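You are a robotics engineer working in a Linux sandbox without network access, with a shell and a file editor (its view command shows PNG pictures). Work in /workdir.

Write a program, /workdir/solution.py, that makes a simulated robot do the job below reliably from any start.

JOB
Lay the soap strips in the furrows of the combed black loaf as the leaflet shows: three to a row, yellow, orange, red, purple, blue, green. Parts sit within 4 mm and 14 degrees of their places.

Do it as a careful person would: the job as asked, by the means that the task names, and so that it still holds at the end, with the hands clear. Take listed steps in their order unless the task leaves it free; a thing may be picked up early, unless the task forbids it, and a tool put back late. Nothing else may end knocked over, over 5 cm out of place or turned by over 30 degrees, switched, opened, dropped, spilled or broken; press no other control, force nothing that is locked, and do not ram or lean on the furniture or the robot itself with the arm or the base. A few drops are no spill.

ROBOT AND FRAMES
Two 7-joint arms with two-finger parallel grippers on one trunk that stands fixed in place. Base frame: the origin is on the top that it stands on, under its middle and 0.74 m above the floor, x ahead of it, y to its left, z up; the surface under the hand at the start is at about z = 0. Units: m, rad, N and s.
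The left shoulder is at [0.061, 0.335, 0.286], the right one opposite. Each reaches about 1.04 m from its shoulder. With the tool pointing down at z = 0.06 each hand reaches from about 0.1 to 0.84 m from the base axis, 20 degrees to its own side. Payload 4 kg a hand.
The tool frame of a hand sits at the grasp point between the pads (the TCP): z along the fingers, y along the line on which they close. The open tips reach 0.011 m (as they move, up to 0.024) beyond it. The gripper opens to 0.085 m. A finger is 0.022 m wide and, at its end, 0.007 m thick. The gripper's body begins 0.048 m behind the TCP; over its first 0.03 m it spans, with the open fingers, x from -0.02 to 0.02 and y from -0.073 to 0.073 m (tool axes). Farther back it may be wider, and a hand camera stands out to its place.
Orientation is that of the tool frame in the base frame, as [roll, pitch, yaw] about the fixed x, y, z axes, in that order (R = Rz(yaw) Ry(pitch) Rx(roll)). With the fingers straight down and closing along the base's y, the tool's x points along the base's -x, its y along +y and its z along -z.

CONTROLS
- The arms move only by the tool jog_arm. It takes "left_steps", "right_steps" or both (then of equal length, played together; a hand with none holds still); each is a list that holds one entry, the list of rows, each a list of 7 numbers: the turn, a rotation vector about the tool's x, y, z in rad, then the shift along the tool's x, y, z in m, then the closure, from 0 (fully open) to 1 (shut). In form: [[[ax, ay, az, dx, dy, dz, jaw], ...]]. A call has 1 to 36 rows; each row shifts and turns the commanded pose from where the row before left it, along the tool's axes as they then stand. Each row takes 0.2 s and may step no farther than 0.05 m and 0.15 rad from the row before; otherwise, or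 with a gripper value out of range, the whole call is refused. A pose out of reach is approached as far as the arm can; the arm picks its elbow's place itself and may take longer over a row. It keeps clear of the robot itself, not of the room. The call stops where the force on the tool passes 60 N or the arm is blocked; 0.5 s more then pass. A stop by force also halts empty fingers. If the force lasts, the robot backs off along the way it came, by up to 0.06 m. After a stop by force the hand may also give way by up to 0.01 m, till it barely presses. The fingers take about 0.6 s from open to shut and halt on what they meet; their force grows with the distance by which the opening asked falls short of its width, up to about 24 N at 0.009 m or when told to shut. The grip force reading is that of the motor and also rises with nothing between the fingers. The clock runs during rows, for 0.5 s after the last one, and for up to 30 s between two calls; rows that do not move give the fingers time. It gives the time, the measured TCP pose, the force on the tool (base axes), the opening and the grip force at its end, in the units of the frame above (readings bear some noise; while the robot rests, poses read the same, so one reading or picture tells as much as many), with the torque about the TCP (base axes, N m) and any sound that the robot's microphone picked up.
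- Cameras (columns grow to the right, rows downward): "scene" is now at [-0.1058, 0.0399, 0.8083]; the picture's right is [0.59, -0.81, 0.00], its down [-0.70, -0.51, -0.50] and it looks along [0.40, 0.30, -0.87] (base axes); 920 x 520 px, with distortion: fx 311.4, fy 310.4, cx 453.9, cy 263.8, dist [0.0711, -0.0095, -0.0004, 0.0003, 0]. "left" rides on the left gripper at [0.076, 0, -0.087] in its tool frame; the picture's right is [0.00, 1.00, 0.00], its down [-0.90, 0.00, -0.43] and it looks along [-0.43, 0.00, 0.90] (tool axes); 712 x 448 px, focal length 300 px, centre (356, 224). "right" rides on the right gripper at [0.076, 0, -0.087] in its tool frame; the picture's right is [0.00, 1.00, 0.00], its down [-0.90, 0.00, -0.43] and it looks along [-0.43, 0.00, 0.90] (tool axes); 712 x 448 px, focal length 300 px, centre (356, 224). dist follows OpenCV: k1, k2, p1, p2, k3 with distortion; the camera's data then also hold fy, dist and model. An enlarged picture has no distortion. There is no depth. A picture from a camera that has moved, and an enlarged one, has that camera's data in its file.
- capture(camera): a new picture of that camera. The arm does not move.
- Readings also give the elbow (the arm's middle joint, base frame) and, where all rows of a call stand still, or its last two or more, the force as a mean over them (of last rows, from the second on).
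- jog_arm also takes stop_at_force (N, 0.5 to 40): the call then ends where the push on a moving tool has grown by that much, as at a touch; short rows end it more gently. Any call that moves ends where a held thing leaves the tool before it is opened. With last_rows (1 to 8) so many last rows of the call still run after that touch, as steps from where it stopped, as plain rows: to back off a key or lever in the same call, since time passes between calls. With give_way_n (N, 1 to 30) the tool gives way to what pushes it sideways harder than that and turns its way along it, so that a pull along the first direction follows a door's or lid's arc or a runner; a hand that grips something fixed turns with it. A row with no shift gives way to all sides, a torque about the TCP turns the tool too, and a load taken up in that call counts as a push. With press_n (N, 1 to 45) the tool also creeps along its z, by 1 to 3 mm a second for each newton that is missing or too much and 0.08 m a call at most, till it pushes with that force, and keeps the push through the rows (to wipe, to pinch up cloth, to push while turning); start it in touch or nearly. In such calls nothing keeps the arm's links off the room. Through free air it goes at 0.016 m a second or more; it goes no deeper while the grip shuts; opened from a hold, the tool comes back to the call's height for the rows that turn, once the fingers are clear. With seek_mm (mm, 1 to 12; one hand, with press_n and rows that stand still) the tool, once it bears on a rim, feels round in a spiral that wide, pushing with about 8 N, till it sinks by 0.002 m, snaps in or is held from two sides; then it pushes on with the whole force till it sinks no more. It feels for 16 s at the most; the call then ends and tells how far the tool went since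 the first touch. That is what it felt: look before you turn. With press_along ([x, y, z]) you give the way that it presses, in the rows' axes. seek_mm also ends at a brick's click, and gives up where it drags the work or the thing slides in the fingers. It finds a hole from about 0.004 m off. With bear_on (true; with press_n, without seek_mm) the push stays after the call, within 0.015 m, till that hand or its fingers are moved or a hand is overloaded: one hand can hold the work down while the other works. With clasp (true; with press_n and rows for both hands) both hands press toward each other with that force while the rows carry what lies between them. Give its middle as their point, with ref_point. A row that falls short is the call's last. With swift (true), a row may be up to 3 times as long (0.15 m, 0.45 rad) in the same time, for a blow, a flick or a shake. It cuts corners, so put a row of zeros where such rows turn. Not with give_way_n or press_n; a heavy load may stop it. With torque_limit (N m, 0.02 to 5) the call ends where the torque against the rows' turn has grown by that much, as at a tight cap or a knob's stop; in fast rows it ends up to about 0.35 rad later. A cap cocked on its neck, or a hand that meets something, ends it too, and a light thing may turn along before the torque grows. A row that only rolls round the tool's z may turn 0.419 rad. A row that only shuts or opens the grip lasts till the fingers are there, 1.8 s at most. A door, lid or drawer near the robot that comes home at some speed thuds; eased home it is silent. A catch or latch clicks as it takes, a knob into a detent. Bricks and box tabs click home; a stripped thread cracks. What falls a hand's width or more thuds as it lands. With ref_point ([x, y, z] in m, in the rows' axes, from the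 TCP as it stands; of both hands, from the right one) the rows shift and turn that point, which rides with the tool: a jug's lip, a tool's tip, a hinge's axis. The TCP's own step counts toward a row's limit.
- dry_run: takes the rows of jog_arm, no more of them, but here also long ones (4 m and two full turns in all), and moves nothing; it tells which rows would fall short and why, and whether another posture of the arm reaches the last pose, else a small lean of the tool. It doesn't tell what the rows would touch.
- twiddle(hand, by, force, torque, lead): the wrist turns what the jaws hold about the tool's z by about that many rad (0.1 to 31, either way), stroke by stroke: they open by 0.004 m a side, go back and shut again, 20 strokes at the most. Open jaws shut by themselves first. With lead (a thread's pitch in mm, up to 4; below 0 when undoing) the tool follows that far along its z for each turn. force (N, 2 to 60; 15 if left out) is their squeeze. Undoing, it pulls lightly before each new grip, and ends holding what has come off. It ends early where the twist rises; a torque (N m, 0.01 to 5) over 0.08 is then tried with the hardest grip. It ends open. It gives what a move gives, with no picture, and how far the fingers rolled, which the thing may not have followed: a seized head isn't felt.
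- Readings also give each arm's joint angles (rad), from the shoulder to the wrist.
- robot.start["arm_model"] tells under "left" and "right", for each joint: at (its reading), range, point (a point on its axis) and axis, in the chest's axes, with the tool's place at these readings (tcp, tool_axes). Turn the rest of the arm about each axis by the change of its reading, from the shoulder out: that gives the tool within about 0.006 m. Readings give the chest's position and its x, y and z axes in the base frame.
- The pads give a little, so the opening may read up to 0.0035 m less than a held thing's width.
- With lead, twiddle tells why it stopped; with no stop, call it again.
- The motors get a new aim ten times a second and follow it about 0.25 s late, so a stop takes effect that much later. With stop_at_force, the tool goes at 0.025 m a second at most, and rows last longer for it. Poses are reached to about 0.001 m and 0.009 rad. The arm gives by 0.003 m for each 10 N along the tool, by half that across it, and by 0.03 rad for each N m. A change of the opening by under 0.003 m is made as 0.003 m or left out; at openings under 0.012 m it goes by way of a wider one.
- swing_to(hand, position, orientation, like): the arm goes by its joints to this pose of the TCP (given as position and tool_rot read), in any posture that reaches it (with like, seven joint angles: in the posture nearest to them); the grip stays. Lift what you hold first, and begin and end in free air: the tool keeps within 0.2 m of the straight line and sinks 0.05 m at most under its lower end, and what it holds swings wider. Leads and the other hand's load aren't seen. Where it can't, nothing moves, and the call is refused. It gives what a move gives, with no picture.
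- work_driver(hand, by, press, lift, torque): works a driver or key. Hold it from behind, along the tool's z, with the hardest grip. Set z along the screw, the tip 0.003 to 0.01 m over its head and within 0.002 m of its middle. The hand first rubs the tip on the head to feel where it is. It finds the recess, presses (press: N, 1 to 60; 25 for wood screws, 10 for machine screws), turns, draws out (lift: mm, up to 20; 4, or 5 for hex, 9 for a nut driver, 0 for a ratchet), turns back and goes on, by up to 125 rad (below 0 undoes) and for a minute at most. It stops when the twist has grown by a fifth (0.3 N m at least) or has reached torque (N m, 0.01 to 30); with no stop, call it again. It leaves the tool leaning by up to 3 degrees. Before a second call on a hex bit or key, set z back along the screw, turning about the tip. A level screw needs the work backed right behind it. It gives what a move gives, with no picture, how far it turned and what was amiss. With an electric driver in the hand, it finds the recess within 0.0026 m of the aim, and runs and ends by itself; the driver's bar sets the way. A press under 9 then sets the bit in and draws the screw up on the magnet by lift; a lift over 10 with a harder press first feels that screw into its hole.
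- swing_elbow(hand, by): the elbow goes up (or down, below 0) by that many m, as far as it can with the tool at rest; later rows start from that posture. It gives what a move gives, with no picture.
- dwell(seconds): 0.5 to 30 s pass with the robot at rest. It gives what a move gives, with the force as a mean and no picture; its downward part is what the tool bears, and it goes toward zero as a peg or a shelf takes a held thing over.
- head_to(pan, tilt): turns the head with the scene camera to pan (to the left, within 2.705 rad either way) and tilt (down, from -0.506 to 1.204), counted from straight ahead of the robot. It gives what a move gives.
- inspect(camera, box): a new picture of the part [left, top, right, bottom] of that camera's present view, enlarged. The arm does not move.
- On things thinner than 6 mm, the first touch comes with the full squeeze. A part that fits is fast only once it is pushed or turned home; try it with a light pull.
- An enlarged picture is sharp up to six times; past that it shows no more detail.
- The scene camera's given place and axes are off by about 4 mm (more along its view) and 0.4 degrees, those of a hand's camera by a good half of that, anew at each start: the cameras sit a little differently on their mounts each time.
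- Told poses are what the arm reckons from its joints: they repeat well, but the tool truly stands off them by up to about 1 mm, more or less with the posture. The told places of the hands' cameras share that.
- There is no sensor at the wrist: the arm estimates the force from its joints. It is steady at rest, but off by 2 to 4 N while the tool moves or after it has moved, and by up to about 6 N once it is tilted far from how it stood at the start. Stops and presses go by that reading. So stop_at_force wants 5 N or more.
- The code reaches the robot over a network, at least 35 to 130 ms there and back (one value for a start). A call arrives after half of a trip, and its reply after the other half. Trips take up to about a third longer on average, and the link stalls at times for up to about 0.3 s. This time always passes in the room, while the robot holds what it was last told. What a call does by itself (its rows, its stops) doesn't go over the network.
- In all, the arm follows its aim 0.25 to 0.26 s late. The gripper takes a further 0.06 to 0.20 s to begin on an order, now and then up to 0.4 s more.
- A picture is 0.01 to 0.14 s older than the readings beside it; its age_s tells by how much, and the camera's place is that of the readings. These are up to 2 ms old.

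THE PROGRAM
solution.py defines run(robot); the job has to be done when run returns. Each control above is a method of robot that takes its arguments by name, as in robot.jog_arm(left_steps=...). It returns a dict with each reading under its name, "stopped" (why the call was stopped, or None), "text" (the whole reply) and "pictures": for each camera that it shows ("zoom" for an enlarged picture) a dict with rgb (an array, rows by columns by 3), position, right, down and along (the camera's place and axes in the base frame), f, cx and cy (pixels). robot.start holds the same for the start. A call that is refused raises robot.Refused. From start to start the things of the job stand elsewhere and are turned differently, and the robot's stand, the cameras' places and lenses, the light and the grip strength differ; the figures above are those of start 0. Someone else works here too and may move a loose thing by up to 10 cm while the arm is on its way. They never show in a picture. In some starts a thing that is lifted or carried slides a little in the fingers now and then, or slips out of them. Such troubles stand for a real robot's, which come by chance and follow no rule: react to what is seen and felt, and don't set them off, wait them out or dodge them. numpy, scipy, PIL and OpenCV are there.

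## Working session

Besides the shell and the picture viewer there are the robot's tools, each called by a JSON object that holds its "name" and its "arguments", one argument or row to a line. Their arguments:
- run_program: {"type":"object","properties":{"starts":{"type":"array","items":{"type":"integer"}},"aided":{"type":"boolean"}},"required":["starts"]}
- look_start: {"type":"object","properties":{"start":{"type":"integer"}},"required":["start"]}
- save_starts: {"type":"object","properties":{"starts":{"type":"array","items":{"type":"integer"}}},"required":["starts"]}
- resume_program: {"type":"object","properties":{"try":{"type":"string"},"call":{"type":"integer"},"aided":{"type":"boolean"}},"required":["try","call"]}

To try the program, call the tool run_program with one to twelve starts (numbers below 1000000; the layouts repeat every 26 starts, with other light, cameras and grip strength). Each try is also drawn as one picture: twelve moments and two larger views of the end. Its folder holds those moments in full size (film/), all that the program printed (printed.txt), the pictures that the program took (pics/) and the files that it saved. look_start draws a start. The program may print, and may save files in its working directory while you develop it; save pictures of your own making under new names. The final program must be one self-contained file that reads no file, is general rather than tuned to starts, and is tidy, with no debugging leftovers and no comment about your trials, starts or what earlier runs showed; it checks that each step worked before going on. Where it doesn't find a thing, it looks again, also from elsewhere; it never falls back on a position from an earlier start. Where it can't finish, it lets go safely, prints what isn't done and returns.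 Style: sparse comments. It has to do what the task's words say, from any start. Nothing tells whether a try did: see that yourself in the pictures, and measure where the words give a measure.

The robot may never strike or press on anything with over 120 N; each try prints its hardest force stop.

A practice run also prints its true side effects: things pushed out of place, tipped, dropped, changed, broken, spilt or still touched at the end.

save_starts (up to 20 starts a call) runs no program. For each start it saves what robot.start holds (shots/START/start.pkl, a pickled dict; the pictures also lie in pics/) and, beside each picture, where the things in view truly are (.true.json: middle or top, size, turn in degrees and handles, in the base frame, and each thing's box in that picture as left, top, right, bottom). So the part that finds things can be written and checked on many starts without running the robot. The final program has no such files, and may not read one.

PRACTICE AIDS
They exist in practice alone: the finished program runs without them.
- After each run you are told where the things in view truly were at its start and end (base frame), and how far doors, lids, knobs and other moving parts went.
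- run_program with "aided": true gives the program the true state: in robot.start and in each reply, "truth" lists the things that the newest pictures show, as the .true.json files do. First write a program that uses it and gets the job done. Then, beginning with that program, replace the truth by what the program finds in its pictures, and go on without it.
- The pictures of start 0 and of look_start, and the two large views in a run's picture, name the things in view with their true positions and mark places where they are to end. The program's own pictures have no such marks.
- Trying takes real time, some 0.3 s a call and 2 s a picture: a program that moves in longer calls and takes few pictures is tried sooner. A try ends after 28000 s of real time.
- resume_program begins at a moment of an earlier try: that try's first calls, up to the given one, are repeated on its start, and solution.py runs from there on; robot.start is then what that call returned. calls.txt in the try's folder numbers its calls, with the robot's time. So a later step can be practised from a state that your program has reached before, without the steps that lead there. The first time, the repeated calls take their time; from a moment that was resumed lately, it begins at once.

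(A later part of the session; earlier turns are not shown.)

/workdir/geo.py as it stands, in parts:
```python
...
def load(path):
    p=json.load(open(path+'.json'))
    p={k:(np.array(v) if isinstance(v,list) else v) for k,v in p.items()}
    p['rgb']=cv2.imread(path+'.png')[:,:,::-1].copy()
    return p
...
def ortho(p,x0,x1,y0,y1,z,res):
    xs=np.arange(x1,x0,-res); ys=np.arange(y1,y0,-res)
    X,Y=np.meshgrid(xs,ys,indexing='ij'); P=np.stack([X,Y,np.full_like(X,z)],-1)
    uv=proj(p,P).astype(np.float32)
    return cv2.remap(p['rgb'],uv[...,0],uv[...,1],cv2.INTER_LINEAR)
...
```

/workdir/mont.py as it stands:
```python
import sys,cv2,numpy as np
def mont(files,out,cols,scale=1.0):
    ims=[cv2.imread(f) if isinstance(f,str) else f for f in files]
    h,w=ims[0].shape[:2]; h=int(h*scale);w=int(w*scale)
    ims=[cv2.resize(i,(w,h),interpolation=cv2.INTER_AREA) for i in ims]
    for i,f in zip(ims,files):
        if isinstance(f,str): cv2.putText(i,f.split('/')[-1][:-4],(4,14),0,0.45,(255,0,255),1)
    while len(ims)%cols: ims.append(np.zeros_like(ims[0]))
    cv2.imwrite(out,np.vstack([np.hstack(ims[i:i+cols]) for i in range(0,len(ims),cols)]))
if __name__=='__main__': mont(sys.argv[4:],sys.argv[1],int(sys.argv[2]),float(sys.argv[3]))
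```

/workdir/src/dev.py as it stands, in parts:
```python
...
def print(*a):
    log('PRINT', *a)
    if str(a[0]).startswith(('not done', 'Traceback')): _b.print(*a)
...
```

{"name": "run_program", "arguments": {
  "starts": [0,3,6,9,14,21,2,8],
  "aided": true
}}

```text
start 0: the program ran to its end; ended at 10 s after 4 calls; force stops 1, the hardest at 60 N; side effects: none; picture: runs/020_start0/film.png
truly, at the start (base frame, m): yellow soap strip middle [0.269, 0.417, 0.007], turned -41.0 degrees; yellow soap strip middle [0.281, 0.745, 0.007], turned 127.0 degrees; yellow soap strip middle [0.118, 0.621, 0.007], turned -65.0 degrees; orange soap strip middle [0.391, 0.706, 0.007], turned -23.0 degrees; orange soap strip middle [0.244, 0.329, 0.007], turned 19.0 degrees; orange soap strip middle [0.153, 0.162, 0.007], turned 151.0 degrees; red soap strip middle [0.239, 0.245, 0.007], turned 19.0 degrees; red soap strip middle [0.23, 0.536, 0.007], turned 4.0 degrees; red soap strip middle [0.49, 0.424, 0.007], turned -67.0 degrees; purple soap strip middle [0.054, 0.66, 0.007], turned -81.0 degrees; purple soap strip middle [0.443, 0.789, 0.007], turned -1.0 degrees; blue soap strip middle [0.265, 0.581, 0.007], turned 0.0 degrees; blue soap strip middle [0.166, 0.263, 0.007], turned -85.0 degrees; blue soap strip middle [0.38, 0.231, 0.007], turned 105.0 degrees; green soap strip middle [0.281, 0.148, 0.007], turned 7.0 degrees; green soap strip middle [0.263, 0.648, 0.007], turned -10.0 degrees
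truly, at the end (base frame, m): yellow soap strip middle [0.269, 0.417, 0.007], turned -41.0 degrees; yellow soap strip middle [0.281, 0.745, 0.007], turned 127.0 degrees; yellow soap strip middle [0.118, 0.621, 0.007], turned -65.0 degrees; orange soap strip middle [0.391, 0.706, 0.007], turned -23.0 degrees; orange soap strip middle [0.244, 0.329, 0.007], turned 19.0 degrees; orange soap strip middle [0.153, 0.162, 0.007], turned 151.0 degrees; red soap strip middle [0.239, 0.245, 0.007], turned 19.0 degrees; red soap strip middle [0.23, 0.536, 0.007], turned 4.0 degrees; red soap strip middle [0.49, 0.424, 0.007], turned -67.0 degrees; purple soap strip middle [0.054, 0.66, 0.007], turned -81.0 degrees; purple soap strip middle [0.443, 0.789, 0.007], turned -1.0 degrees; blue soap strip middle [0.265, 0.581, 0.007], turned 0.0 degrees; blue soap strip middle [0.166, 0.263, 0.007], turned -85.0 degrees; blue soap strip middle [0.38, 0.231, 0.007], turned 105.0 degrees; green soap strip middle [0.281, 0.148, 0.007], turned 7.0 degrees; green soap strip middle [0.263, 0.648, 0.007], turned -10.0 degrees
, in find_mould
    views = self.calibrate(self.placers[0])
  File "solution.py", line 1340, in g
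    try: r = f(self, *a, **k)
             ~^^^^^^^^^^^^^^^
  File "solution.py", line 774, in calibrate
    views = [arm.view() for i in order if self.travel(arm, poses[i], q[i])]
                                          ~~~~~~~~~~~^^^^^^^^^^^^^^^^^^^^^
  File "solution.py", line 702, in travel
    self.park(other)
    ~~~~~~~~~^^^^^^^
  File "solution.py", line 1340, in g
    try: r = f(self, *a, **k)
             ~^^^^^^^^^^^^^^^
  File "solution.py", line 718, in park
    if not any(self.go(arm, poses[i], q[i]) for i in order[:4]):
           ~~~^^^^^^^^^^^^^^^^^^^^^^^^^^^^^^^^^^^^^^^^^^^^^^^^^
  File "solution.py", line 718, in <genexpr>
    if not any(self.go(arm, poses[i], q[i]) for i in order[:4]):
               ~~~~~~~^^^^^^^^^^^^^^^^^^^^^
  File "solution.py", line 708, in go
    arm.follow(legs)
    ~~~~~~~~~~^^^^^^
  File "solution.py", line 613, in follow
    self.jog(self.rows(legs, step, 0.125), **options)
    ~~~~~~~~^^^^^^^^^^^^^^^^^^^^^^^^^^^^^^^^^^^^^^^^^
  File "solution.py", line 610, in jog
    raise Trouble(f'{self.side} arm stopped: {reply["stopped"]}')
<run_path>.Trouble: right arm stopped: stopped in row 33 (right hand): the force on the tool passed its limit at 60 N (the readings are from after the stop); the commanded pose is now the measured one

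During handling of the above exception, another exception occurred:

Traceback (most recent call last):
  File "solution.py", line 1379, in run
    try: _run(PX)
         ~~~~^^^^
  File "solution.py", line 1275, in run
    job.recover()
    ~~~~~~~~~~~^^
  File "solution.py", line 1340, in g
    try: r = f(self, *a, **k)
             ~^^^^^^^^^^^^^^^
  File "solution.py", line 1218, in recover
    self.observe(arm)
    ~~~~~~~~~~~~^^^^^
  File "solution.py", line 816, in observe
    self.take_stock(arm, view)
    ~~~~~~~~~~~~~~~^^^^^^^^^^^
  File "solution.py", line 822, in take_stock
    self.seen |= view.shows(self.cells, fixtures, 20) & (np.linalg.norm(self.cells - view.eye, axis=1) < 0.55)
                 ~~~~~~~~~~^^^^^^^^^^^^^^^^^^^^^^^^^^
  File "solution.py", line 267, in shows
    u, v = np.round(self.project(points).clip(-1, 5000)).astype(int).T
                    ~~~~~~~~~~~~^^^^^^^^
  File "solution.py", line 240, in project
    local = (points - self.eye) @ self.T[:3, :3]
             ~~~~~~~^~~~~~~~~~
TypeError: unsupported operand type(s) for -: 'NoneType' and 'float'

start 3: the program ran to its end; ended at 3781 s after 3058 calls; force stops 0; side effects: none; picture: runs/020_start3/film.png
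truly, at the start (base frame, m): yellow soap strip middle [0.256, 0.248, 0.007], turned 1.0 degrees; yellow soap strip middle [0.396, 0.542, 0.007], turned -160.0 degrees; orange soap strip middle [0.256, 0.432, 0.007], turned -11.0 degrees; orange soap strip middle [0.136, 0.159, 0.007], turned 117.0 degrees; orange soap strip middle [0.338, 0.002, 0.007], turned -170.0 degrees; red soap strip middle [0.138, 0.039, 0.007], turned -162.0 degrees; red soap strip middle [0.26, 0.371, 0.007], turned -21.0 degrees; red soap strip middle [0.259, 0.116, 0.007], turned 18.0 degrees; purple soap strip middle [0.507, 0.398, 0.007], turned -90.0 degrees; purple soap strip middle [0.235, 0.193, 0.007], turned -15.0 degrees; blue soap strip middle [0.137, 0.303, 0.007], turned -104.0 degrees; blue soap strip middle [0.18, -0.054, 0.007], turned 113.0 degrees; blue soap strip middle [0.474, -0.011, 0.007], turned 91.0 degrees; green soap strip middle [0.326, 0.06, 0.007], turned 163.0 degrees; green soap strip middle [0.276, 0.51, 0.007], turned 18.0 degrees; green soap strip middle [0.247, 0.303, 0.007], turned 0.0 degrees
truly, at the end (base frame, m): yellow soap strip middle [0.426, 0.379, 0.099], turned -90.0 degrees; yellow soap strip middle [0.426, 0.28, 0.099], turned -90.0 degrees; yellow soap strip middle [0.426, 0.183, 0.099], turned 90.0 degrees; orange soap strip middle [0.411, 0.281, 0.099], turned -90.0 degrees; orange soap strip middle [0.411, 0.381, 0.099], turned 90.0 degrees; orange soap strip middle [0.411, 0.182, 0.099], turned -90.0 degrees; red soap strip middle [0.138, 0.039, 0.007], turned -162.0 degrees; red soap strip middle [0.26, 0.371, 0.007], turned -21.0 degrees; red soap strip middle [0.359, 0.551, 0.007], turned 150.0 degrees; purple soap strip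 middle [0.382, 0.183, 0.099], turned -90.0 degrees; purple soap strip middle [0.381, 0.281, 0.099], turned 90.0 degrees; blue soap strip middle [0.366, 0.379, 0.099], turned -90.0 degrees; blue soap strip middle [0.366, 0.282, 0.099], turned 90.0 degrees; blue soap strip middle [0.367, 0.183, 0.099], turned 90.0 degrees; green soap strip middle [0.326, 0.06, 0.007], turned 163.0 degrees; green soap strip middle [0.449, 0.551, 0.007], turned -60.0 degrees
not done: red strip 1 is not in its furrow
not done: red strip 2 is not in its furrow
not done: red strip 3 is not in its furrow
not done: purple strip 3 is not in its furrow
not done: green strip 1 is not in its furrow
not done: green strip 2 is not in its furrow
not done: green strip 3 is not in its furrow

start 6: the simulator could not run this start; take another

start 9: the program ran to its end; ended at 14 s after 9 calls; force stops 2, the hardest at 76 N; side effects: none; picture: runs/020_start9/film.png
truly, at the start (base frame, m): yellow soap strip middle [0.256, 0.458, 0.007], turned -5.0 degrees; yellow soap strip middle [0.216, 0.682, 0.007], turned 1.0 degrees; yellow soap strip middle [0.45, 0.712, 0.007], turned 12.0 degrees; orange soap strip middle [0.09, 0.574, 0.007], turned -161.0 degrees; orange soap strip middle [0.516, 0.215, 0.007], turned -16.0 degrees; orange soap strip middle [0.494, 0.474, 0.007], turned 100.0 degrees; red soap strip middle [0.388, 0.247, 0.007], turned 166.0 degrees; red soap strip middle [0.125, 0.419, 0.007], turned 76.0 degrees; red soap strip middle [0.168, 0.372, 0.007], turned 89.0 degrees; purple soap strip middle [0.205, 0.633, 0.007], turned -163.0 degrees; purple soap strip middle [0.313, 0.731, 0.007], turned 7.0 degrees; purple soap strip middle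 [0.249, 0.416, 0.007], turned 1.0 degrees; blue soap strip middle [0.242, 0.576, 0.007], turned 12.0 degrees; blue soap strip middle [0.244, 0.352, 0.007], turned 138.0 degrees; blue soap strip middle [0.324, 0.171, 0.007], turned -124.0 degrees; green soap strip middle [0.179, 0.201, 0.007], turned -151.0 degrees
truly, at the end (base frame, m): yellow soap strip middle [0.256, 0.458, 0.007], turned -5.0 degrees; yellow soap strip middle [0.216, 0.682, 0.007], turned 1.0 degrees; yellow soap strip middle [0.45, 0.712, 0.007], turned 12.0 degrees; orange soap strip middle [0.09, 0.574, 0.007], turned -161.0 degrees; orange soap strip middle [0.516, 0.215, 0.007], turned -16.0 degrees; red soap strip middle [0.388, 0.247, 0.007], turned 166.0 degrees; red soap strip middle [0.125, 0.419, 0.007], turned 76.0 degrees; red soap strip middle [0.168, 0.372, 0.007], turned 89.0 degrees; purple soap strip middle [0.205, 0.633, 0.007], turned -163.0 degrees; purple soap strip middle [0.313, 0.731, 0.007], turned 7.0 degrees; purple soap strip middle [0.249, 0.416, 0.007], turned 1.0 degrees; blue soap strip middle [0.242, 0.576, 0.007], turned 12.0 degrees; blue soap strip middle [0.244, 0.352, 0.007], turned 138.0 degrees; blue soap strip middle [0.324, 0.171, 0.007], turned -124.0 degrees; green soap strip middle [0.179, 0.201, 0.007], turned -151.0 degrees; green soap strip middle [0.071, 0.713, 0.007], turned 88.0 degrees
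, in find_mould
    views = self.calibrate(self.placers[0])
  File "solution.py", line 1340, in g
    try: r = f(self, *a, **k)
             ~^^^^^^^^^^^^^^^
  File "solution.py", line 774, in calibrate
    views = [arm.view() for i in order if self.travel(arm, poses[i], q[i])]
                                          ~~~~~~~~~~~^^^^^^^^^^^^^^^^^^^^^
  File "solution.py", line 702, in travel
    self.park(other)
    ~~~~~~~~~^^^^^^^
  File "solution.py", line 1340, in g
    try: r = f(self, *a, **k)
             ~^^^^^^^^^^^^^^^
  File "solution.py", line 718, in park
    if not any(self.go(arm, poses[i], q[i]) for i in order[:4]):
           ~~~^^^^^^^^^^^^^^^^^^^^^^^^^^^^^^^^^^^^^^^^^^^^^^^^^
  File "solution.py", line 718, in <genexpr>
    if not any(self.go(arm, poses[i], q[i]) for i in order[:4]):
               ~~~~~~~^^^^^^^^^^^^^^^^^^^^^
  File "solution.py", line 708, in go
    arm.follow(legs)
    ~~~~~~~~~~^^^^^^
  File "solution.py", line 613, in follow
    self.jog(self.rows(legs, step, 0.125), **options)
    ~~~~~~~~^^^^^^^^^^^^^^^^^^^^^^^^^^^^^^^^^^^^^^^^^
  File "solution.py", line 610, in jog
    raise Trouble(f'{self.side} arm stopped: {reply["stopped"]}')
<run_path>.Trouble: right arm stopped: stopped in row 33 (right hand): the force on the tool passed its limit at 76 N (the readings are from after the stop); the commanded pose is now the measured one

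During handling of the above exception, another exception occurred:

Traceback (most recent call last):
  File "solution.py", line 1379, in run
    try: _run(PX)
         ~~~~^^^^
  File "solution.py", line 1275, in run
    job.recover()
    ~~~~~~~~~~~^^
  File "solution.py", line 1340, in g
    try: r = f(self, *a, **k)
             ~^^^^^^^^^^^^^^^
  File "solution.py", line 1218, in recover
    self.observe(arm)
    ~~~~~~~~~~~~^^^^^
  File "solution.py", line 816, in observe
    self.take_stock(arm, view)
    ~~~~~~~~~~~~~~~^^^^^^^^^^^
  File "solution.py", line 822, in take_stock
    self.seen |= view.shows(self.cells, fixtures, 20) & (np.linalg.norm(self.cells - view.eye, axis=1) < 0.55)
                 ~~~~~~~~~~^^^^^^^^^^^^^^^^^^^^^^^^^^
  File "solution.py", line 267, in shows
    u, v = np.round(self.project(points).clip(-1, 5000)).astype(int).T
                    ~~~~~~~~~~~~^^^^^^^^
  File "solution.py", line 240, in project
    local = (points - self.eye) @ self.T[:3, :3]
             ~~~~~~~^~~~~~~~~~
TypeError: unsupported operand type(s) for -: 'NoneType' and 'float'

start 14: the program ran to its end; ended at 1255 s after 928 calls; force stops 0; side effects: none; picture: runs/020_start14/film.png
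truly, at the start (base frame, m): yellow soap strip middle [0.269, 0.147, 0.007], turned -157.0 degrees; yellow soap strip middle [0.242, 0.38, 0.007], turned 1.0 degrees; yellow soap strip middle [0.476, 0.334, 0.007], turned -85.0 degrees; orange soap strip middle [0.248, 0.211, 0.007], turned -5.0 degrees; orange soap strip middle [0.26, -0.047, 0.007], turned -176.0 degrees; orange soap strip middle [0.192, -0.275, 0.007], turned 71.0 degrees; red soap strip middle [0.463, -0.188, 0.007], turned -97.0 degrees; red soap strip middle [0.487, 0.121, 0.007], turned 77.0 degrees; red soap strip middle [0.22, -0.133, 0.007], turned -112.0 degrees; purple soap strip middle [0.23, 0.343, 0.007], turned -178.0 degrees; purple soap strip middle [0.389, 0.365, 0.007], turned -16.0 degrees; purple soap strip middle [0.243, 0.069, 0.007], turned 26.0 degrees; blue soap strip middle [0.128, 0.003, 0.007], turned 80.0 degrees; blue soap strip middle [0.362, -0.143, 0.007], turned -9.0 degrees; blue soap strip middle [0.384, -0.221, 0.007], turned 158.0 degrees; green soap strip middle [0.249, -0.202, 0.007], turned 0.0 degrees
truly, at the end (base frame, m): yellow soap strip middle [0.426, 0.08, 0.099], turned -90.0 degrees; yellow soap strip middle [0.426, 0.178, 0.099], turned 91.0 degrees; yellow soap strip middle [0.426, -0.018, 0.099], turned -91.0 degrees; orange soap strip middle [0.411, -0.018, 0.099], turned -90.0 degrees; orange soap strip middle [0.411, 0.081, 0.099], turned 90.0 degrees; orange soap strip middle [0.411, 0.181, 0.099], turned 90.0 degrees; red soap strip middle [0.396, -0.016, 0.099], turned -90.0 degrees; red soap strip middle [0.396, 0.181, 0.099], turned 90.0 degrees; red soap strip middle [0.396, 0.082, 0.099], turned -90.0 degrees; purple soap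 strip middle [0.381, 0.178, 0.099], turned -90.0 degrees; purple soap strip middle [0.382, -0.017, 0.099], turned -90.0 degrees; purple soap strip middle [0.382, 0.081, 0.099], turned 90.0 degrees; blue soap strip middle [0.367, 0.081, 0.099], turned 90.0 degrees; blue soap strip middle [0.367, 0.179, 0.099], turned -90.0 degrees; blue soap strip middle [0.367, -0.019, 0.099], turned -90.0 degrees; green soap strip middle [0.239, 0.021, 0.007], turned 60.0 degrees
not done: green strip 3 is not in its furrow

start 21: the program ran to its end; ended at 10 s after 4 calls; force stops 1, the hardest at 69 N; side effects: none; picture: runs/020_start21/film.png
truly, at the start (base frame, m): yellow soap strip middle [0.231, 0.454, 0.007], turned -5.0 degrees; yellow soap strip middle [0.061, 0.677, 0.007], turned 32.0 degrees; yellow soap strip middle [0.457, 0.724, 0.007], turned -6.0 degrees; orange soap strip middle [0.228, 0.633, 0.007], turned 13.0 degrees; orange soap strip middle [0.233, 0.332, 0.007], turned 4.0 degrees; orange soap strip middle [0.382, 0.233, 0.007], turned -178.0 degrees; red soap strip middle [0.489, 0.185, 0.007], turned 142.0 degrees; red soap strip middle [0.149, 0.538, 0.007], turned -173.0 degrees; red soap strip middle [0.221, 0.368, 0.007], turned 0.0 degrees; purple soap strip middle [0.48, 0.535, 0.007], turned 92.0 degrees; purple soap strip middle [0.287, 0.747, 0.007], turned -47.0 degrees; purple soap strip middle [0.119, 0.477, 0.007], turned 33.0 degrees; blue soap strip middle [0.262, 0.592, 0.007], turned 2.0 degrees; blue soap strip middle [0.198, 0.28, 0.007], turned -2.0 degrees; blue soap strip middle [0.291, 0.194, 0.007], turned -97.0 degrees; green soap strip middle [0.195, 0.115, 0.007], turned -136.0 degrees
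truly, at the end (base frame, m): yellow soap strip middle [0.231, 0.454, 0.007], turned -5.0 degrees; yellow soap strip middle [0.061, 0.677, 0.007], turned 32.0 degrees; yellow soap strip middle [0.457, 0.724, 0.007], turned -6.0 degrees; orange soap strip middle [0.228, 0.633, 0.007], turned 13.0 degrees; orange soap strip middle [0.233, 0.332, 0.007], turned 4.0 degrees; orange soap strip middle [0.382, 0.233, 0.007], turned -178.0 degrees; red soap strip middle [0.489, 0.185, 0.007], turned 142.0 degrees; red soap strip middle [0.149, 0.538, 0.007], turned -173.0 degrees; red soap strip middle [0.221, 0.368, 0.007], turned 0.0 degrees; purple soap strip middle [0.287, 0.747, 0.007], turned -47.0 degrees; purple soap strip middle [0.119, 0.477, 0.007], turned 33.0 degrees; blue soap strip middle [0.262, 0.592, 0.007], turned 2.0 degrees; blue soap strip middle [0.198, 0.28, 0.007], turned -2.0 degrees; blue soap strip middle [0.291, 0.194, 0.007], turned -97.0 degrees; green soap strip middle [0.195, 0.115, 0.007], turned -136.0 degrees; green soap strip middle [0.205, 0.679, 0.007], turned 6.0 degrees
, in find_mould
    views = self.calibrate(self.placers[0])
  File "solution.py", line 1340, in g
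    try: r = f(self, *a, **k)
             ~^^^^^^^^^^^^^^^
  File "solution.py", line 774, in calibrate
    views = [arm.view() for i in order if self.travel(arm, poses[i], q[i])]
                                          ~~~~~~~~~~~^^^^^^^^^^^^^^^^^^^^^
  File "solution.py", line 702, in travel
    self.park(other)
    ~~~~~~~~~^^^^^^^
  File "solution.py", line 1340, in g
    try: r = f(self, *a, **k)
             ~^^^^^^^^^^^^^^^
  File "solution.py", line 718, in park
    if not any(self.go(arm, poses[i], q[i]) for i in order[:4]):
           ~~~^^^^^^^^^^^^^^^^^^^^^^^^^^^^^^^^^^^^^^^^^^^^^^^^^
  File "solution.py", line 718, in <genexpr>
    if not any(self.go(arm, poses[i], q[i]) for i in order[:4]):
               ~~~~~~~^^^^^^^^^^^^^^^^^^^^^
  File "solution.py", line 708, in go
    arm.follow(legs)
    ~~~~~~~~~~^^^^^^
  File "solution.py", line 613, in follow
    self.jog(self.rows(legs, step, 0.125), **options)
    ~~~~~~~~^^^^^^^^^^^^^^^^^^^^^^^^^^^^^^^^^^^^^^^^^
  File "solution.py", line 610, in jog
    raise Trouble(f'{self.side} arm stopped: {reply["stopped"]}')
<run_path>.Trouble: right arm stopped: stopped in row 33 (right hand): the force on the tool passed its limit at 69 N (the readings are from after the stop); the commanded pose is now the measured one

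During handling of the above exception, another exception occurred:

Traceback (most recent call last):
  File "solution.py", line 1379, in run
    try: _run(PX)
         ~~~~^^^^
  File "solution.py", line 1275, in run
    job.recover()
    ~~~~~~~~~~~^^
  File "solution.py", line 1340, in g
    try: r = f(self, *a, **k)
             ~^^^^^^^^^^^^^^^
  File "solution.py", line 1218, in recover
    self.observe(arm)
    ~~~~~~~~~~~~^^^^^
  File "solution.py", line 816, in observe
    self.take_stock(arm, view)
    ~~~~~~~~~~~~~~~^^^^^^^^^^^
  File "solution.py", line 822, in take_stock
    self.seen |= view.shows(self.cells, fixtures, 20) & (np.linalg.norm(self.cells - view.eye, axis=1) < 0.55)
                 ~~~~~~~~~~^^^^^^^^^^^^^^^^^^^^^^^^^^
  File "solution.py", line 267, in shows
    u, v = np.round(self.project(points).clip(-1, 5000)).astype(int).T
                    ~~~~~~~~~~~~^^^^^^^^
  File "solution.py", line 240, in project
    local = (points - self.eye) @ self.T[:3, :3]
             ~~~~~~~^~~~~~~~~~
TypeError: unsupported operand type(s) for -: 'NoneType' and 'float'

start 2: the program ran to its end; ended at 809 s after 578 calls; force stops 0; side effects: none; picture: runs/020_start2/film.png
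truly, at the start (base frame, m): yellow soap strip middle [0.238, 0.054, 0.007], turned 8.0 degrees; yellow soap strip middle [0.192, 0.386, 0.007], turned -157.0 degrees; yellow soap strip middle [0.38, 0.31, 0.007], turned -12.0 degrees; orange soap strip middle [0.264, 0.249, 0.007], turned 161.0 degrees; orange soap strip middle [0.124, 0.069, 0.007], turned -119.0 degrees; orange soap strip middle [0.387, -0.151, 0.007], turned 6.0 degrees; red soap strip middle [0.302, -0.225, 0.007], turned 104.0 degrees; red soap strip middle [0.258, 0.182, 0.007], turned 5.0 degrees; red soap strip middle [0.441, -0.256, 0.007], turned -173.0 degrees; purple soap strip middle [0.076, 0.237, 0.007], turned -155.0 degrees; purple soap strip middle [0.504, 0.344, 0.007], turned 4.0 degrees; purple soap strip middle [0.123, -0.045, 0.007], turned 108.0 degrees; blue soap strip middle [0.216, -0.076, 0.007], turned 12.0 degrees; blue soap strip middle [0.116, -0.18, 0.007], turned -103.0 degrees; blue soap strip middle [0.449, -0.2, 0.007], turned 20.0 degrees; green soap strip middle [0.206, -0.214, 0.007], turned -159.0 degrees
truly, at the end (base frame, m): yellow soap strip middle [0.426, -0.019, 0.099], turned 90.0 degrees; yellow soap strip middle [0.426, 0.082, 0.099], turned 90.0 degrees; yellow soap strip middle [0.426, 0.181, 0.099], turned -90.0 degrees; orange soap strip middle [0.411, 0.082, 0.099], turned 90.0 degrees; orange soap strip middle [0.411, -0.017, 0.099], turned -90.0 degrees; orange soap strip middle [0.411, 0.181, 0.099], turned 90.0 degrees; red soap strip middle [0.397, -0.018, 0.099], turned 90.0 degrees; red soap strip middle [0.397, 0.08, 0.099], turned -90.0 degrees; red soap strip middle [0.396, 0.179, 0.099], turned -90.0 degrees; purple soap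 strip middle [0.381, 0.179, 0.099], turned 90.0 degrees; purple soap strip middle [0.382, 0.082, 0.099], turned -90.0 degrees; purple soap strip middle [0.382, -0.018, 0.099], turned 90.0 degrees; blue soap strip middle [0.367, 0.082, 0.099], turned -90.0 degrees; blue soap strip middle [0.367, 0.18, 0.099], turned -90.0 degrees; blue soap strip middle [0.367, -0.018, 0.099], turned 90.0 degrees; green soap strip middle [0.352, -0.019, 0.099], turned -90.0 degrees

start 8: the program ran to its end; ended at 652 s after 548 calls; force stops 0; side effects: none; picture: runs/020_start8/film.png
truly, at the start (base frame, m): yellow soap strip middle [0.088, -0.159, 0.007], turned 77.0 degrees; yellow soap strip middle [0.304, 0.32, 0.007], turned -18.0 degrees; yellow soap strip middle [0.361, 0.379, 0.007], turned -13.0 degrees; orange soap strip middle [0.15, 0.019, 0.007], turned 69.0 degrees; orange soap strip middle [0.22, -0.078, 0.007], turned -3.0 degrees; orange soap strip middle [0.48, -0.148, 0.007], turned -79.0 degrees; red soap strip middle [0.149, -0.265, 0.007], turned -166.0 degrees; red soap strip middle [0.24, 0.142, 0.007], turned 1.0 degrees; red soap strip middle [0.26, 0.014, 0.007], turned -11.0 degrees; purple soap strip middle [0.092, 0.165, 0.007], turned 129.0 degrees; purple soap strip middle [0.177, 0.388, 0.007], turned 13.0 degrees; purple soap strip middle [0.239, 0.075, 0.007], turned 13.0 degrees; blue soap strip middle [0.222, 0.209, 0.007], turned 12.0 degrees; blue soap strip middle [0.209, -0.139, 0.007], turned 19.0 degrees; blue soap strip middle [0.391, -0.254, 0.007], turned 1.0 degrees; green soap strip middle [0.409, -0.167, 0.007], turned -70.0 degrees
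truly, at the end (base frame, m): yellow soap strip middle [0.426, -0.017, 0.099], turned 90.0 degrees; yellow soap strip middle [0.426, 0.178, 0.099], turned -90.0 degrees; yellow soap strip middle [0.426, 0.08, 0.099], turned -90.0 degrees; orange soap strip middle [0.411, -0.018, 0.099], turned 91.0 degrees; orange soap strip middle [0.412, 0.081, 0.099], turned -90.0 degrees; orange soap strip middle [0.411, 0.179, 0.099], turned 90.0 degrees; red soap strip middle [0.149, -0.265, 0.007], turned -166.0 degrees; red soap strip middle [0.397, 0.08, 0.099], turned -90.0 degrees; red soap strip middle [0.398, -0.022, 0.104], turned -89.0 degrees; purple soap strip middle [0.381, -0.018, 0.099], turned 90.0 degrees; purple soap strip middle [0.382, 0.179, 0.099], turned 90.0 degrees; purple soap strip middle [0.381, 0.08, 0.099], turned -90.0 degrees; blue soap strip middle [0.367, -0.019, 0.099], turned -90.0 degrees; blue soap strip middle [0.367, 0.178, 0.099], turned 90.0 degrees; blue soap strip middle [0.367, 0.08, 0.099], turned 90.0 degrees; green soap strip middle [0.352, -0.017, 0.099], turned -90.0 degrees
not done: red strip 3 is not in its furrow
not done: green strip 3 is not in its furrow
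```

```bash
cd /workdir; ls runs/020_start9 runs/020_start9/film; cat runs/020_start9/log.txt | grep -v '^  \|^Trace' | cut -c1-200 | head; python mont.py v/a.png 2 1.0 runs/020_start9/pics/*right.png runs/020_start0/pics/*right.png; ls runs/020_start9/pics runs/020_start0/pics; cat runs/020_start0/pics/00[1-9]_right.json
```

```text
runs/020_start9:
calls.txt
film
film.png
log.txt
pics
printed.txt
solution.py
views.pkl

runs/020_start9/film:
00_0s.png
01_0s.png
02_8s.png
03_8s.png
04_8s.png
05_8s.png
06_14s.png
07_14s.png
08_14s.png
09_14s.png
10_14s.png
11_14s.png
[   0    0.0] calibrate left
[   0    0.0] park right
[   2    8.4]    STOP stopped in row 33 (right hand): the force on the tool passed its limit at 76 N (the readings are from after the stop); the commanded pose is now the measured one
[   2    8.4]   park TROUBLE right arm stopped: stopped in row 33 (right hand): the force on the tool passed its limit at 76 N (the readings are from after the stop); the commanded pose is now the mea
[   2    8.4]   calibrate TROUBLE right arm stopped: stopped in row 33 (right hand): the force on the tool passed its limit at 76 N (the readings are from after the stop); the commanded pose is now th
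[   2    8.4] PRINT right arm stopped: stopped in row 33 (right hand): the force on the tool passed its limit at 76 N (the readings are from after the stop); the commanded pose is now the measured one
[   2    8.4] recover
[   4   10.0] refind_mould left
[   5   11.2] park right
[   7   12.5]    STOP stopped in row 3 (right hand): the force on the tool passed its limit at 62 N (the readings are from after the stop); the commanded pose is now the measured one
runs/020_start0/pics:
000_left.json
000_left.png
000_right.json
000_right.png
000_scene.json
000_scene.png
005_left.json
005_left.png

runs/020_start9/pics:
000_left.json
000_left.png
000_right.json
000_right.png
000_scene.json
000_scene.png
005_left.json
005_left.png
011_right.json
011_right.pngcat: 'runs/020_start0/pics/00[1-9]_right.json': No such file or directory
```

View /workdir/runs/020_start9/film.png

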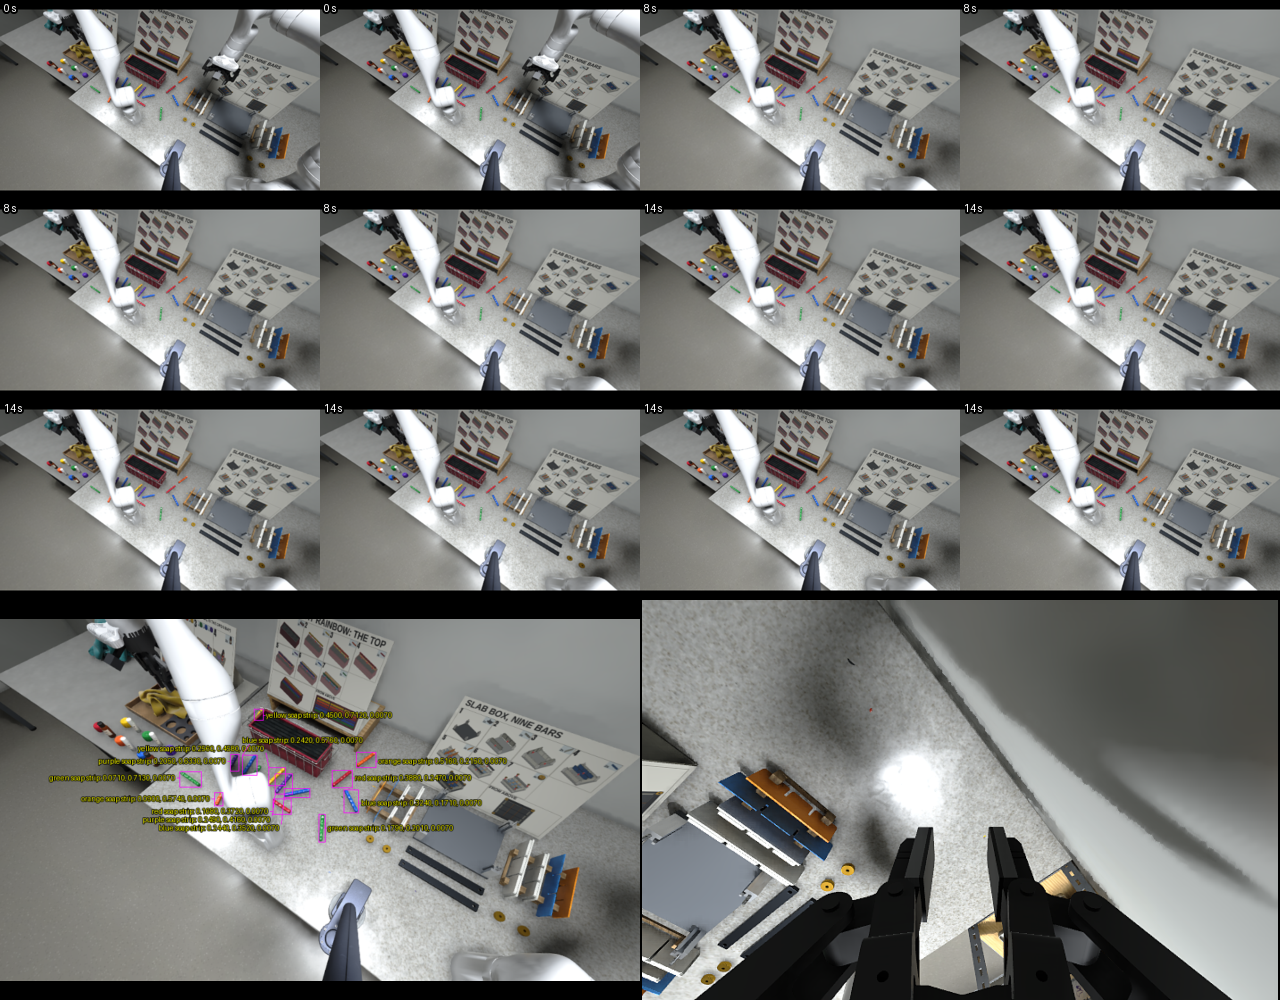

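```bash
cd /workdir
cat runs/020_start9/pics/011_right.json; grep -n "def " geo.py; python - <<'EOF'
from geo import *
p=load('runs/020_start9/pics/011_right')
im=ortho(p,-0.2,0.9,-1.1,-0.2,0.0,0.0015)
cv2.imwrite('v/a.png',im[:,:,::-1]); print(im.shape)
EOF
```

```text
{"position": [0.3973, -0.7698, 0.4733], "right": [-0.614, -0.7819, 0.1084], "down": [-0.6932, 0.5998, 0.3996], "along": [-0.3774, 0.1702, -0.9102], "f": 299.6, "cx": 356.0, "cy": 224.0, "age_s": 0.017}2:def load(path):
7:def proj(p,P):
14:def ray(p,uv):
20:def onz(p,uv,z):
22:def ortho(p,x0,x1,y0,y1,z,res):
27:def tri(ps,uvs):
(734, 601, 3)
```

View /workdir/v/a.png

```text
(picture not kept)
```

```bash
cd /workdir && grep -v "release force\|dry:" runs/020_start3/log.txt | cut -c1-170 | awk 'NR<=60' ; echo ...; grep -n "red" runs/020_start3/log.txt | head -5 | cut -c1-100
```

```text
[   0    0.0] calibrate left
[   0    0.0] park right
[  20   26.3]   mould [0.3896 0.281 ] 0.04 mount [-0.0015 -0.0011 -0.002  -0.0057  0.0042 -0.0005] cast [1.1044 1.009  0.8871] views 6
[  20   26.3] survey
[  26   36.9]   known 18 seen 0.63 True purple(0.508,0.398,91) blue(0.136,0.303,76) green(0.247,0.302,-0) purple(0.235,0.194,165) purple(0.117,0.426,87) yellow(0.257,0.24
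[  26   36.9] drag purple(0.508,0.398,91)
[  35   61.0] drag purple(0.491,0.409,91)
[  35   61.0] look_at purple(0.491,0.409,91) list
[  38   71.0] drag purple(0.491,0.408,90)
[  46   96.1] pick yellow(0.396,0.542,20)
[  53  107.3]     ends [-0.4 -0.2]
[  54  109.0]   -> <left direct=True gap=13 w=0.0128 at=0.023 p=0 r=0> held [-0.0233 -0.0003] q [-0.019  0.592  0.785  1.892 -0.538  0.885  0.742]
[  54  109.0] lay <left direct=True gap=13 w=0.0128 at=0.023 p=0 r=0> (0, 0)
[  57  114.6]     ends [-16.8  -0.2]
[  57  114.6]   -> False
[  57  114.6] set_down <left direct=True gap=13 w=0.0128 at=0.023 p=0 r=0>
[  64  124.2] pick yellow(0.240,0.010,30)
[  72  131.9]     ends [0.4 0.8]
[  73  133.7]   -> <left direct=True gap=27 w=0.0128 at=0.000 p=0 r=0> held [ 0.0006 -0.0003] q [ 1.038  0.405 -0.019  2.04   0.005  0.693  1.557]
[  73  133.7] lay <left direct=True gap=27 w=0.0128 at=0.000 p=0 r=0> (0, 0)
[  76  137.4]     ends [-0.2  0.4]
[  78  139.8]     ends [ 0.2 -0.6]
[  84  145.7]     ends [0.8 0. ]
[  84  145.7]   judge (0, 0) [0.8 0. ] true [-0.3 -0.1] z 0.099 yaw 90.0 tilt 0 mould [0.3898 0.2811] 0.03
[  84  145.7]   -> True
[  84  145.7] pick yellow(0.138,0.561,89)
[  91  156.4]   -> <left direct=False gap=30 w=0.0131 at=0.000 p=0 r=10> held [-0.  0.] q [-0.681  0.267  0.382  2.337  0.086  0.635  2.585]
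[  91  156.4] set_down <left direct=False gap=30 w=0.0131 at=0.000 p=0 r=10>
[  98  164.7] pick yellow(0.422,0.550,120)
[ 105  170.9]     ends [-1.2  8.2]
[ 106  172.7]   -> <left direct=False gap=17 w=0.0128 at=0.000 p=0 r=0> held [0. 0.] q [-0.297  0.513  0.354  1.871 -0.244  0.796  1.838]
[ 106  172.7] set_down <left direct=False gap=17 w=0.0128 at=0.000 p=0 r=0>
[ 113  179.7] pick yellow(0.420,0.551,120)
[ 120  186.1]     ends [-1.4 -1. ]
[ 121  187.8]   -> <left direct=True gap=16 w=0.0128 at=0.000 p=0 r=0> held [-0.0012 -0.0001] q [-0.307  0.51   0.354  1.88  -0.243  0.791  1.847]
[ 121  187.8] lay <left direct=True gap=16 w=0.0128 at=0.000 p=0 r=0> (0, 1)
[ 124  191.4]     ends [-0.4  0.2]
[ 126  193.7]     ends [ 0.6 -1. ]
[ 132  199.9]     ends [nan 2.8]
[ 132  199.9]   judge (0, 1) [nan 2.8] true [-0.1 -1.7] z 0.099 yaw -90.0 tilt 0 mould [0.3896 0.2817] 0.01
[ 133  199.9]   -> True
[ 133  199.9] pick yellow(0.257,0.247,1)
[ 133  199.9] park left
[ 143  221.1]   -> <right direct=False gap=20 w=0.0128 at=0.000 p=0 r=0> held [-0.  0.] q [ 1.276  0.878  0.072  1.103 -0.059  1.161  1.95 ]
[ 143  221.1] set_down <right direct=False gap=20 w=0.0128 at=0.000 p=0 r=0>
[ 150  230.0] pick yellow(0.242,0.012,120)
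[ 150  230.0] park right
[ 160  249.2]     ends [-0.6  0.2]
[ 161  251.0]   -> <left direct=True gap=24 w=0.0128 at=0.000 p=0 r=0> held [-0.0002 -0.0006] q [ 1.15   0.401  0.124  2.049 -0.073  0.696  0.065]
[ 161  251.0] lay <left direct=True gap=24 w=0.0128 at=0.000 p=0 r=0> (0, 2)
[ 164  255.1]     ends [-0.4  0.2]
[ 166  257.5]     ends [0.8 0. ]
[ 170  261.4]     ends [ 0.6 -0.8]
[ 170  261.4]   judge (0, 2) [ 0.6 -0.8] true [-0.   0.2] z 0.099 yaw -90.0 tilt 0 mould [0.3894 0.2808] -0.06
[ 170  261.4]   -> True
[ 170  261.4] pick orange(0.338,0.002,10)
[ 177  270.4]     ends [0.8 1.6]
[ 178  272.2]   -> <left direct=True gap=16 w=0.0128 at=0.000 p=0 r=0> held [ 0.0012 -0.0003] q [ 0.81   0.518 -0.077  1.836  0.054  0.785  2.047]
[ 178  272.2] lay <left direct=True gap=16 w=0.0128 at=0.000 p=0 r=0> (1, 0)
[ 181  276.5]     ends [-0.4  0.4]
...
5:[  26   36.9]   known 18 seen 0.63 True purple(0.508,0.398,91) blue(0.136,0.303,76) green(0.247,0.
103:[ 255  386.2] pick red(0.262,0.118,18)
111:[ 273  410.3] pick red(0.420,0.011,90)
119:[ 291  431.2] pick red(0.270,0.011,30)
127:[ 309  453.1] pick red(0.270,0.011,30)
```

```bash
cd /workdir && sed -n 103,135p runs/020_start3/log.txt | cut -c1-150; echo; for s in 3 14 8 2; do echo == $s; grep -c . runs/020_start$s/log.txt; grep "judge\|STOP\|TROUBLE\|END" runs/020_start$s/log.txt | cut -c1-130 | awk '/tilt 0/{n++;next}{print}END{print n" ok"}' | head -24; done
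```

```text
[ 255  386.2] pick red(0.262,0.118,18)
[ 262  395.1]     ends [-0.2  1.8]
[ 263  396.8]   -> <left direct=True gap=14 w=0.0128 at=0.000 p=0 r=0> held [ 0.0008 -0.0003] q [ 0.721  0.284 -0.113  2.258  0.052  0.6    1.951]
[ 263  396.8] lay <left direct=True gap=14 w=0.0128 at=0.000 p=0 r=0> (2, 0)
[ 266  401.0]     ends [-0.8 13.2]
[ 266  401.0]   -> False
[ 266  401.0] set_down <left direct=True gap=14 w=0.0128 at=0.000 p=0 r=0>
[ 270  407.3]     release force [-0.5 -0.2 -0.2] z 0.0325 w 0.0128
[ 273  410.3] pick red(0.420,0.011,90)
[ 280  416.6]     ends [-1.6  0.2]
[ 281  418.4]   -> <left direct=True gap=20 w=0.0128 at=0.000 p=0 r=0> held [-0.0007 -0.0004] q [ 0.81   0.604  0.134  1.665 -0.101  0.876  0.925]
[ 281  418.4] lay <left direct=True gap=20 w=0.0128 at=0.000 p=0 r=0> (2, 0)
[ 284  421.5]     ends [-0.8 13. ]
[ 284  421.5]   -> False
[ 284  421.5] set_down <left direct=True gap=20 w=0.0128 at=0.000 p=0 r=0>
[ 288  428.4]     release force [-0.4 -0.1 -0.6] z 0.0323 w 0.0128
[ 291  431.2] pick red(0.270,0.011,30)
[ 298  437.5]     ends [-0.2  1.4]
[ 299  439.3]   -> <left direct=True gap=30 w=0.0128 at=0.000 p=0 r=0> held [ 0.0006 -0.0002] q [ 0.887  0.436 -0.131  1.991  0.084  0.717  1.548]
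[ 299  439.3] lay <left direct=True gap=30 w=0.0128 at=0.000 p=0 r=0> (2, 0)
[ 302  443.0]     ends [-1. 13.]
[ 302  443.0]   -> False
[ 302  443.0] set_down <left direct=True gap=30 w=0.0128 at=0.000 p=0 r=0>
[ 306  449.9]     release force [-0.9  0.  -0.5] z 0.0327 w 0.0128
[ 309  453.1] pick red(0.270,0.011,30)
[ 316  459.7]     ends [-0.4  1.8]
[ 317  461.4]   -> <left direct=True gap=30 w=0.0128 at=0.000 p=0 r=0> held [ 0.0007 -0.0002] q [ 0.892  0.435 -0.127  1.997  0.087  0.707  1.545]
[ 317  461.4] lay <left direct=True gap=30 w=0.0128 at=0.000 p=0 r=0> (2, 0)
[ 320  465.2]     ends [-1.2 13. ]
[ 320  465.2]   -> False
[ 320  465.2] set_down <left direct=True gap=30 w=0.0128 at=0.000 p=0 r=0>
[ 324  472.1]     release force [-1.2  0.4  0.1] z 0.0325 w 0.0128
[ 327  474.9] pick red(0.270,0.010,30)

== 3
1352
[3058 3781.4] END {'dry_run': 475, 'jog_arm': 1915, 'capture': 664, 'inspect': 4} cpu 584
11 ok
== 14
367
[ 524  708.7]   judge (5, 0) [0.6 0.6]  mould [0.3874 0.0807] 0.16
[ 557  745.3]   judge (5, 1) [1.6 nan]  mould [0.3876 0.0805] 0.24
[ 928 1255.0] END {'dry_run': 132, 'jog_arm': 589, 'capture': 201, 'inspect': 6} cpu 508
15 ok
== 8
457
[  23   30.8]   drag TROUBLE a green strip lies out of reach
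[  25   32.9]   drag TROUBLE a green strip lies out of reach
[  27   35.0]   drag TROUBLE a green strip lies out of reach
[  29   37.1]   drag TROUBLE a green strip lies out of reach
[ 184  246.7]    STOP stopped in row 4 (right hand): the held thing left the tool; the commanded pose is now the measured one
[ 184  246.7]   pick TROUBLE right arm stopped: stopped in row 4 (right hand): the held thing left the tool; the commanded pose is
[ 221  287.3]   judge (2, 0) [-3.6 -7.4] true [ 1.  -3.8] z 0.104 yaw -90.0 tilt 6 mould [0.388  0.0808] 0.3
[ 391  493.6]    STOP stopped in row 5 (left hand): the held thing left the tool; the commanded pose is now the measured one
[ 391  493.6]   pick TROUBLE left arm stopped: stopped in row 5 (left hand): the held thing left the tool; the commanded pose is n
[ 497  608.3]   judge (5, 1) [-0.6  nan]  mould [0.3883 0.0806] 0.36
[ 498  608.3]   drag TROUBLE a green strip lies out of reach
[ 498  608.3]   pick TROUBLE a green strip lies out of reach
[ 500  610.1]   drag TROUBLE a green strip lies out of reach
[ 500  610.1]   pick TROUBLE a green strip lies out of reach
[ 502  611.6]   drag TROUBLE a green strip lies out of reach
[ 502  611.6]   pick TROUBLE a green strip lies out of reach
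[ 504  613.1]   drag TROUBLE a green strip lies out of reach
[ 504  613.1]   pick TROUBLE a green strip lies out of reach
[ 506  614.7]   drag TROUBLE a green strip lies out of reach
[ 506  614.7]   pick TROUBLE a green strip lies out of reach
[ 508  616.1]   drag TROUBLE a green strip lies out of reach
[ 508  616.1]   pick TROUBLE a green strip lies out of reach
[ 510  617.6]   drag TROUBLE a green strip lies out of reach
[ 510  617.6]   pick TROUBLE a green strip lies out of reach
== 2
269
[ 122  175.9]   set_down TROUBLE there is no free spot to put a strip down
[ 146  216.5]   park TROUBLE left arm fell short
[ 199  298.4]   judge (0, 2) [2.4 nan] true [0.9 2.6] z 0.099 yaw -90.0 tilt 180 mould [0.3889 0.0803] 0.14
[ 554  768.1]   judge (5, 1) [1.  1.4]  mould [0.3891 0.0811] 0.18
[ 576  801.2]   judge (5, 2) [1.2 nan]  mould [0.3891 0.0815] -0.07
[ 578  808.7] END {'dry_run': 105, 'jog_arm': 333, 'capture': 134, 'inspect': 6} cpu 42
15 ok
```

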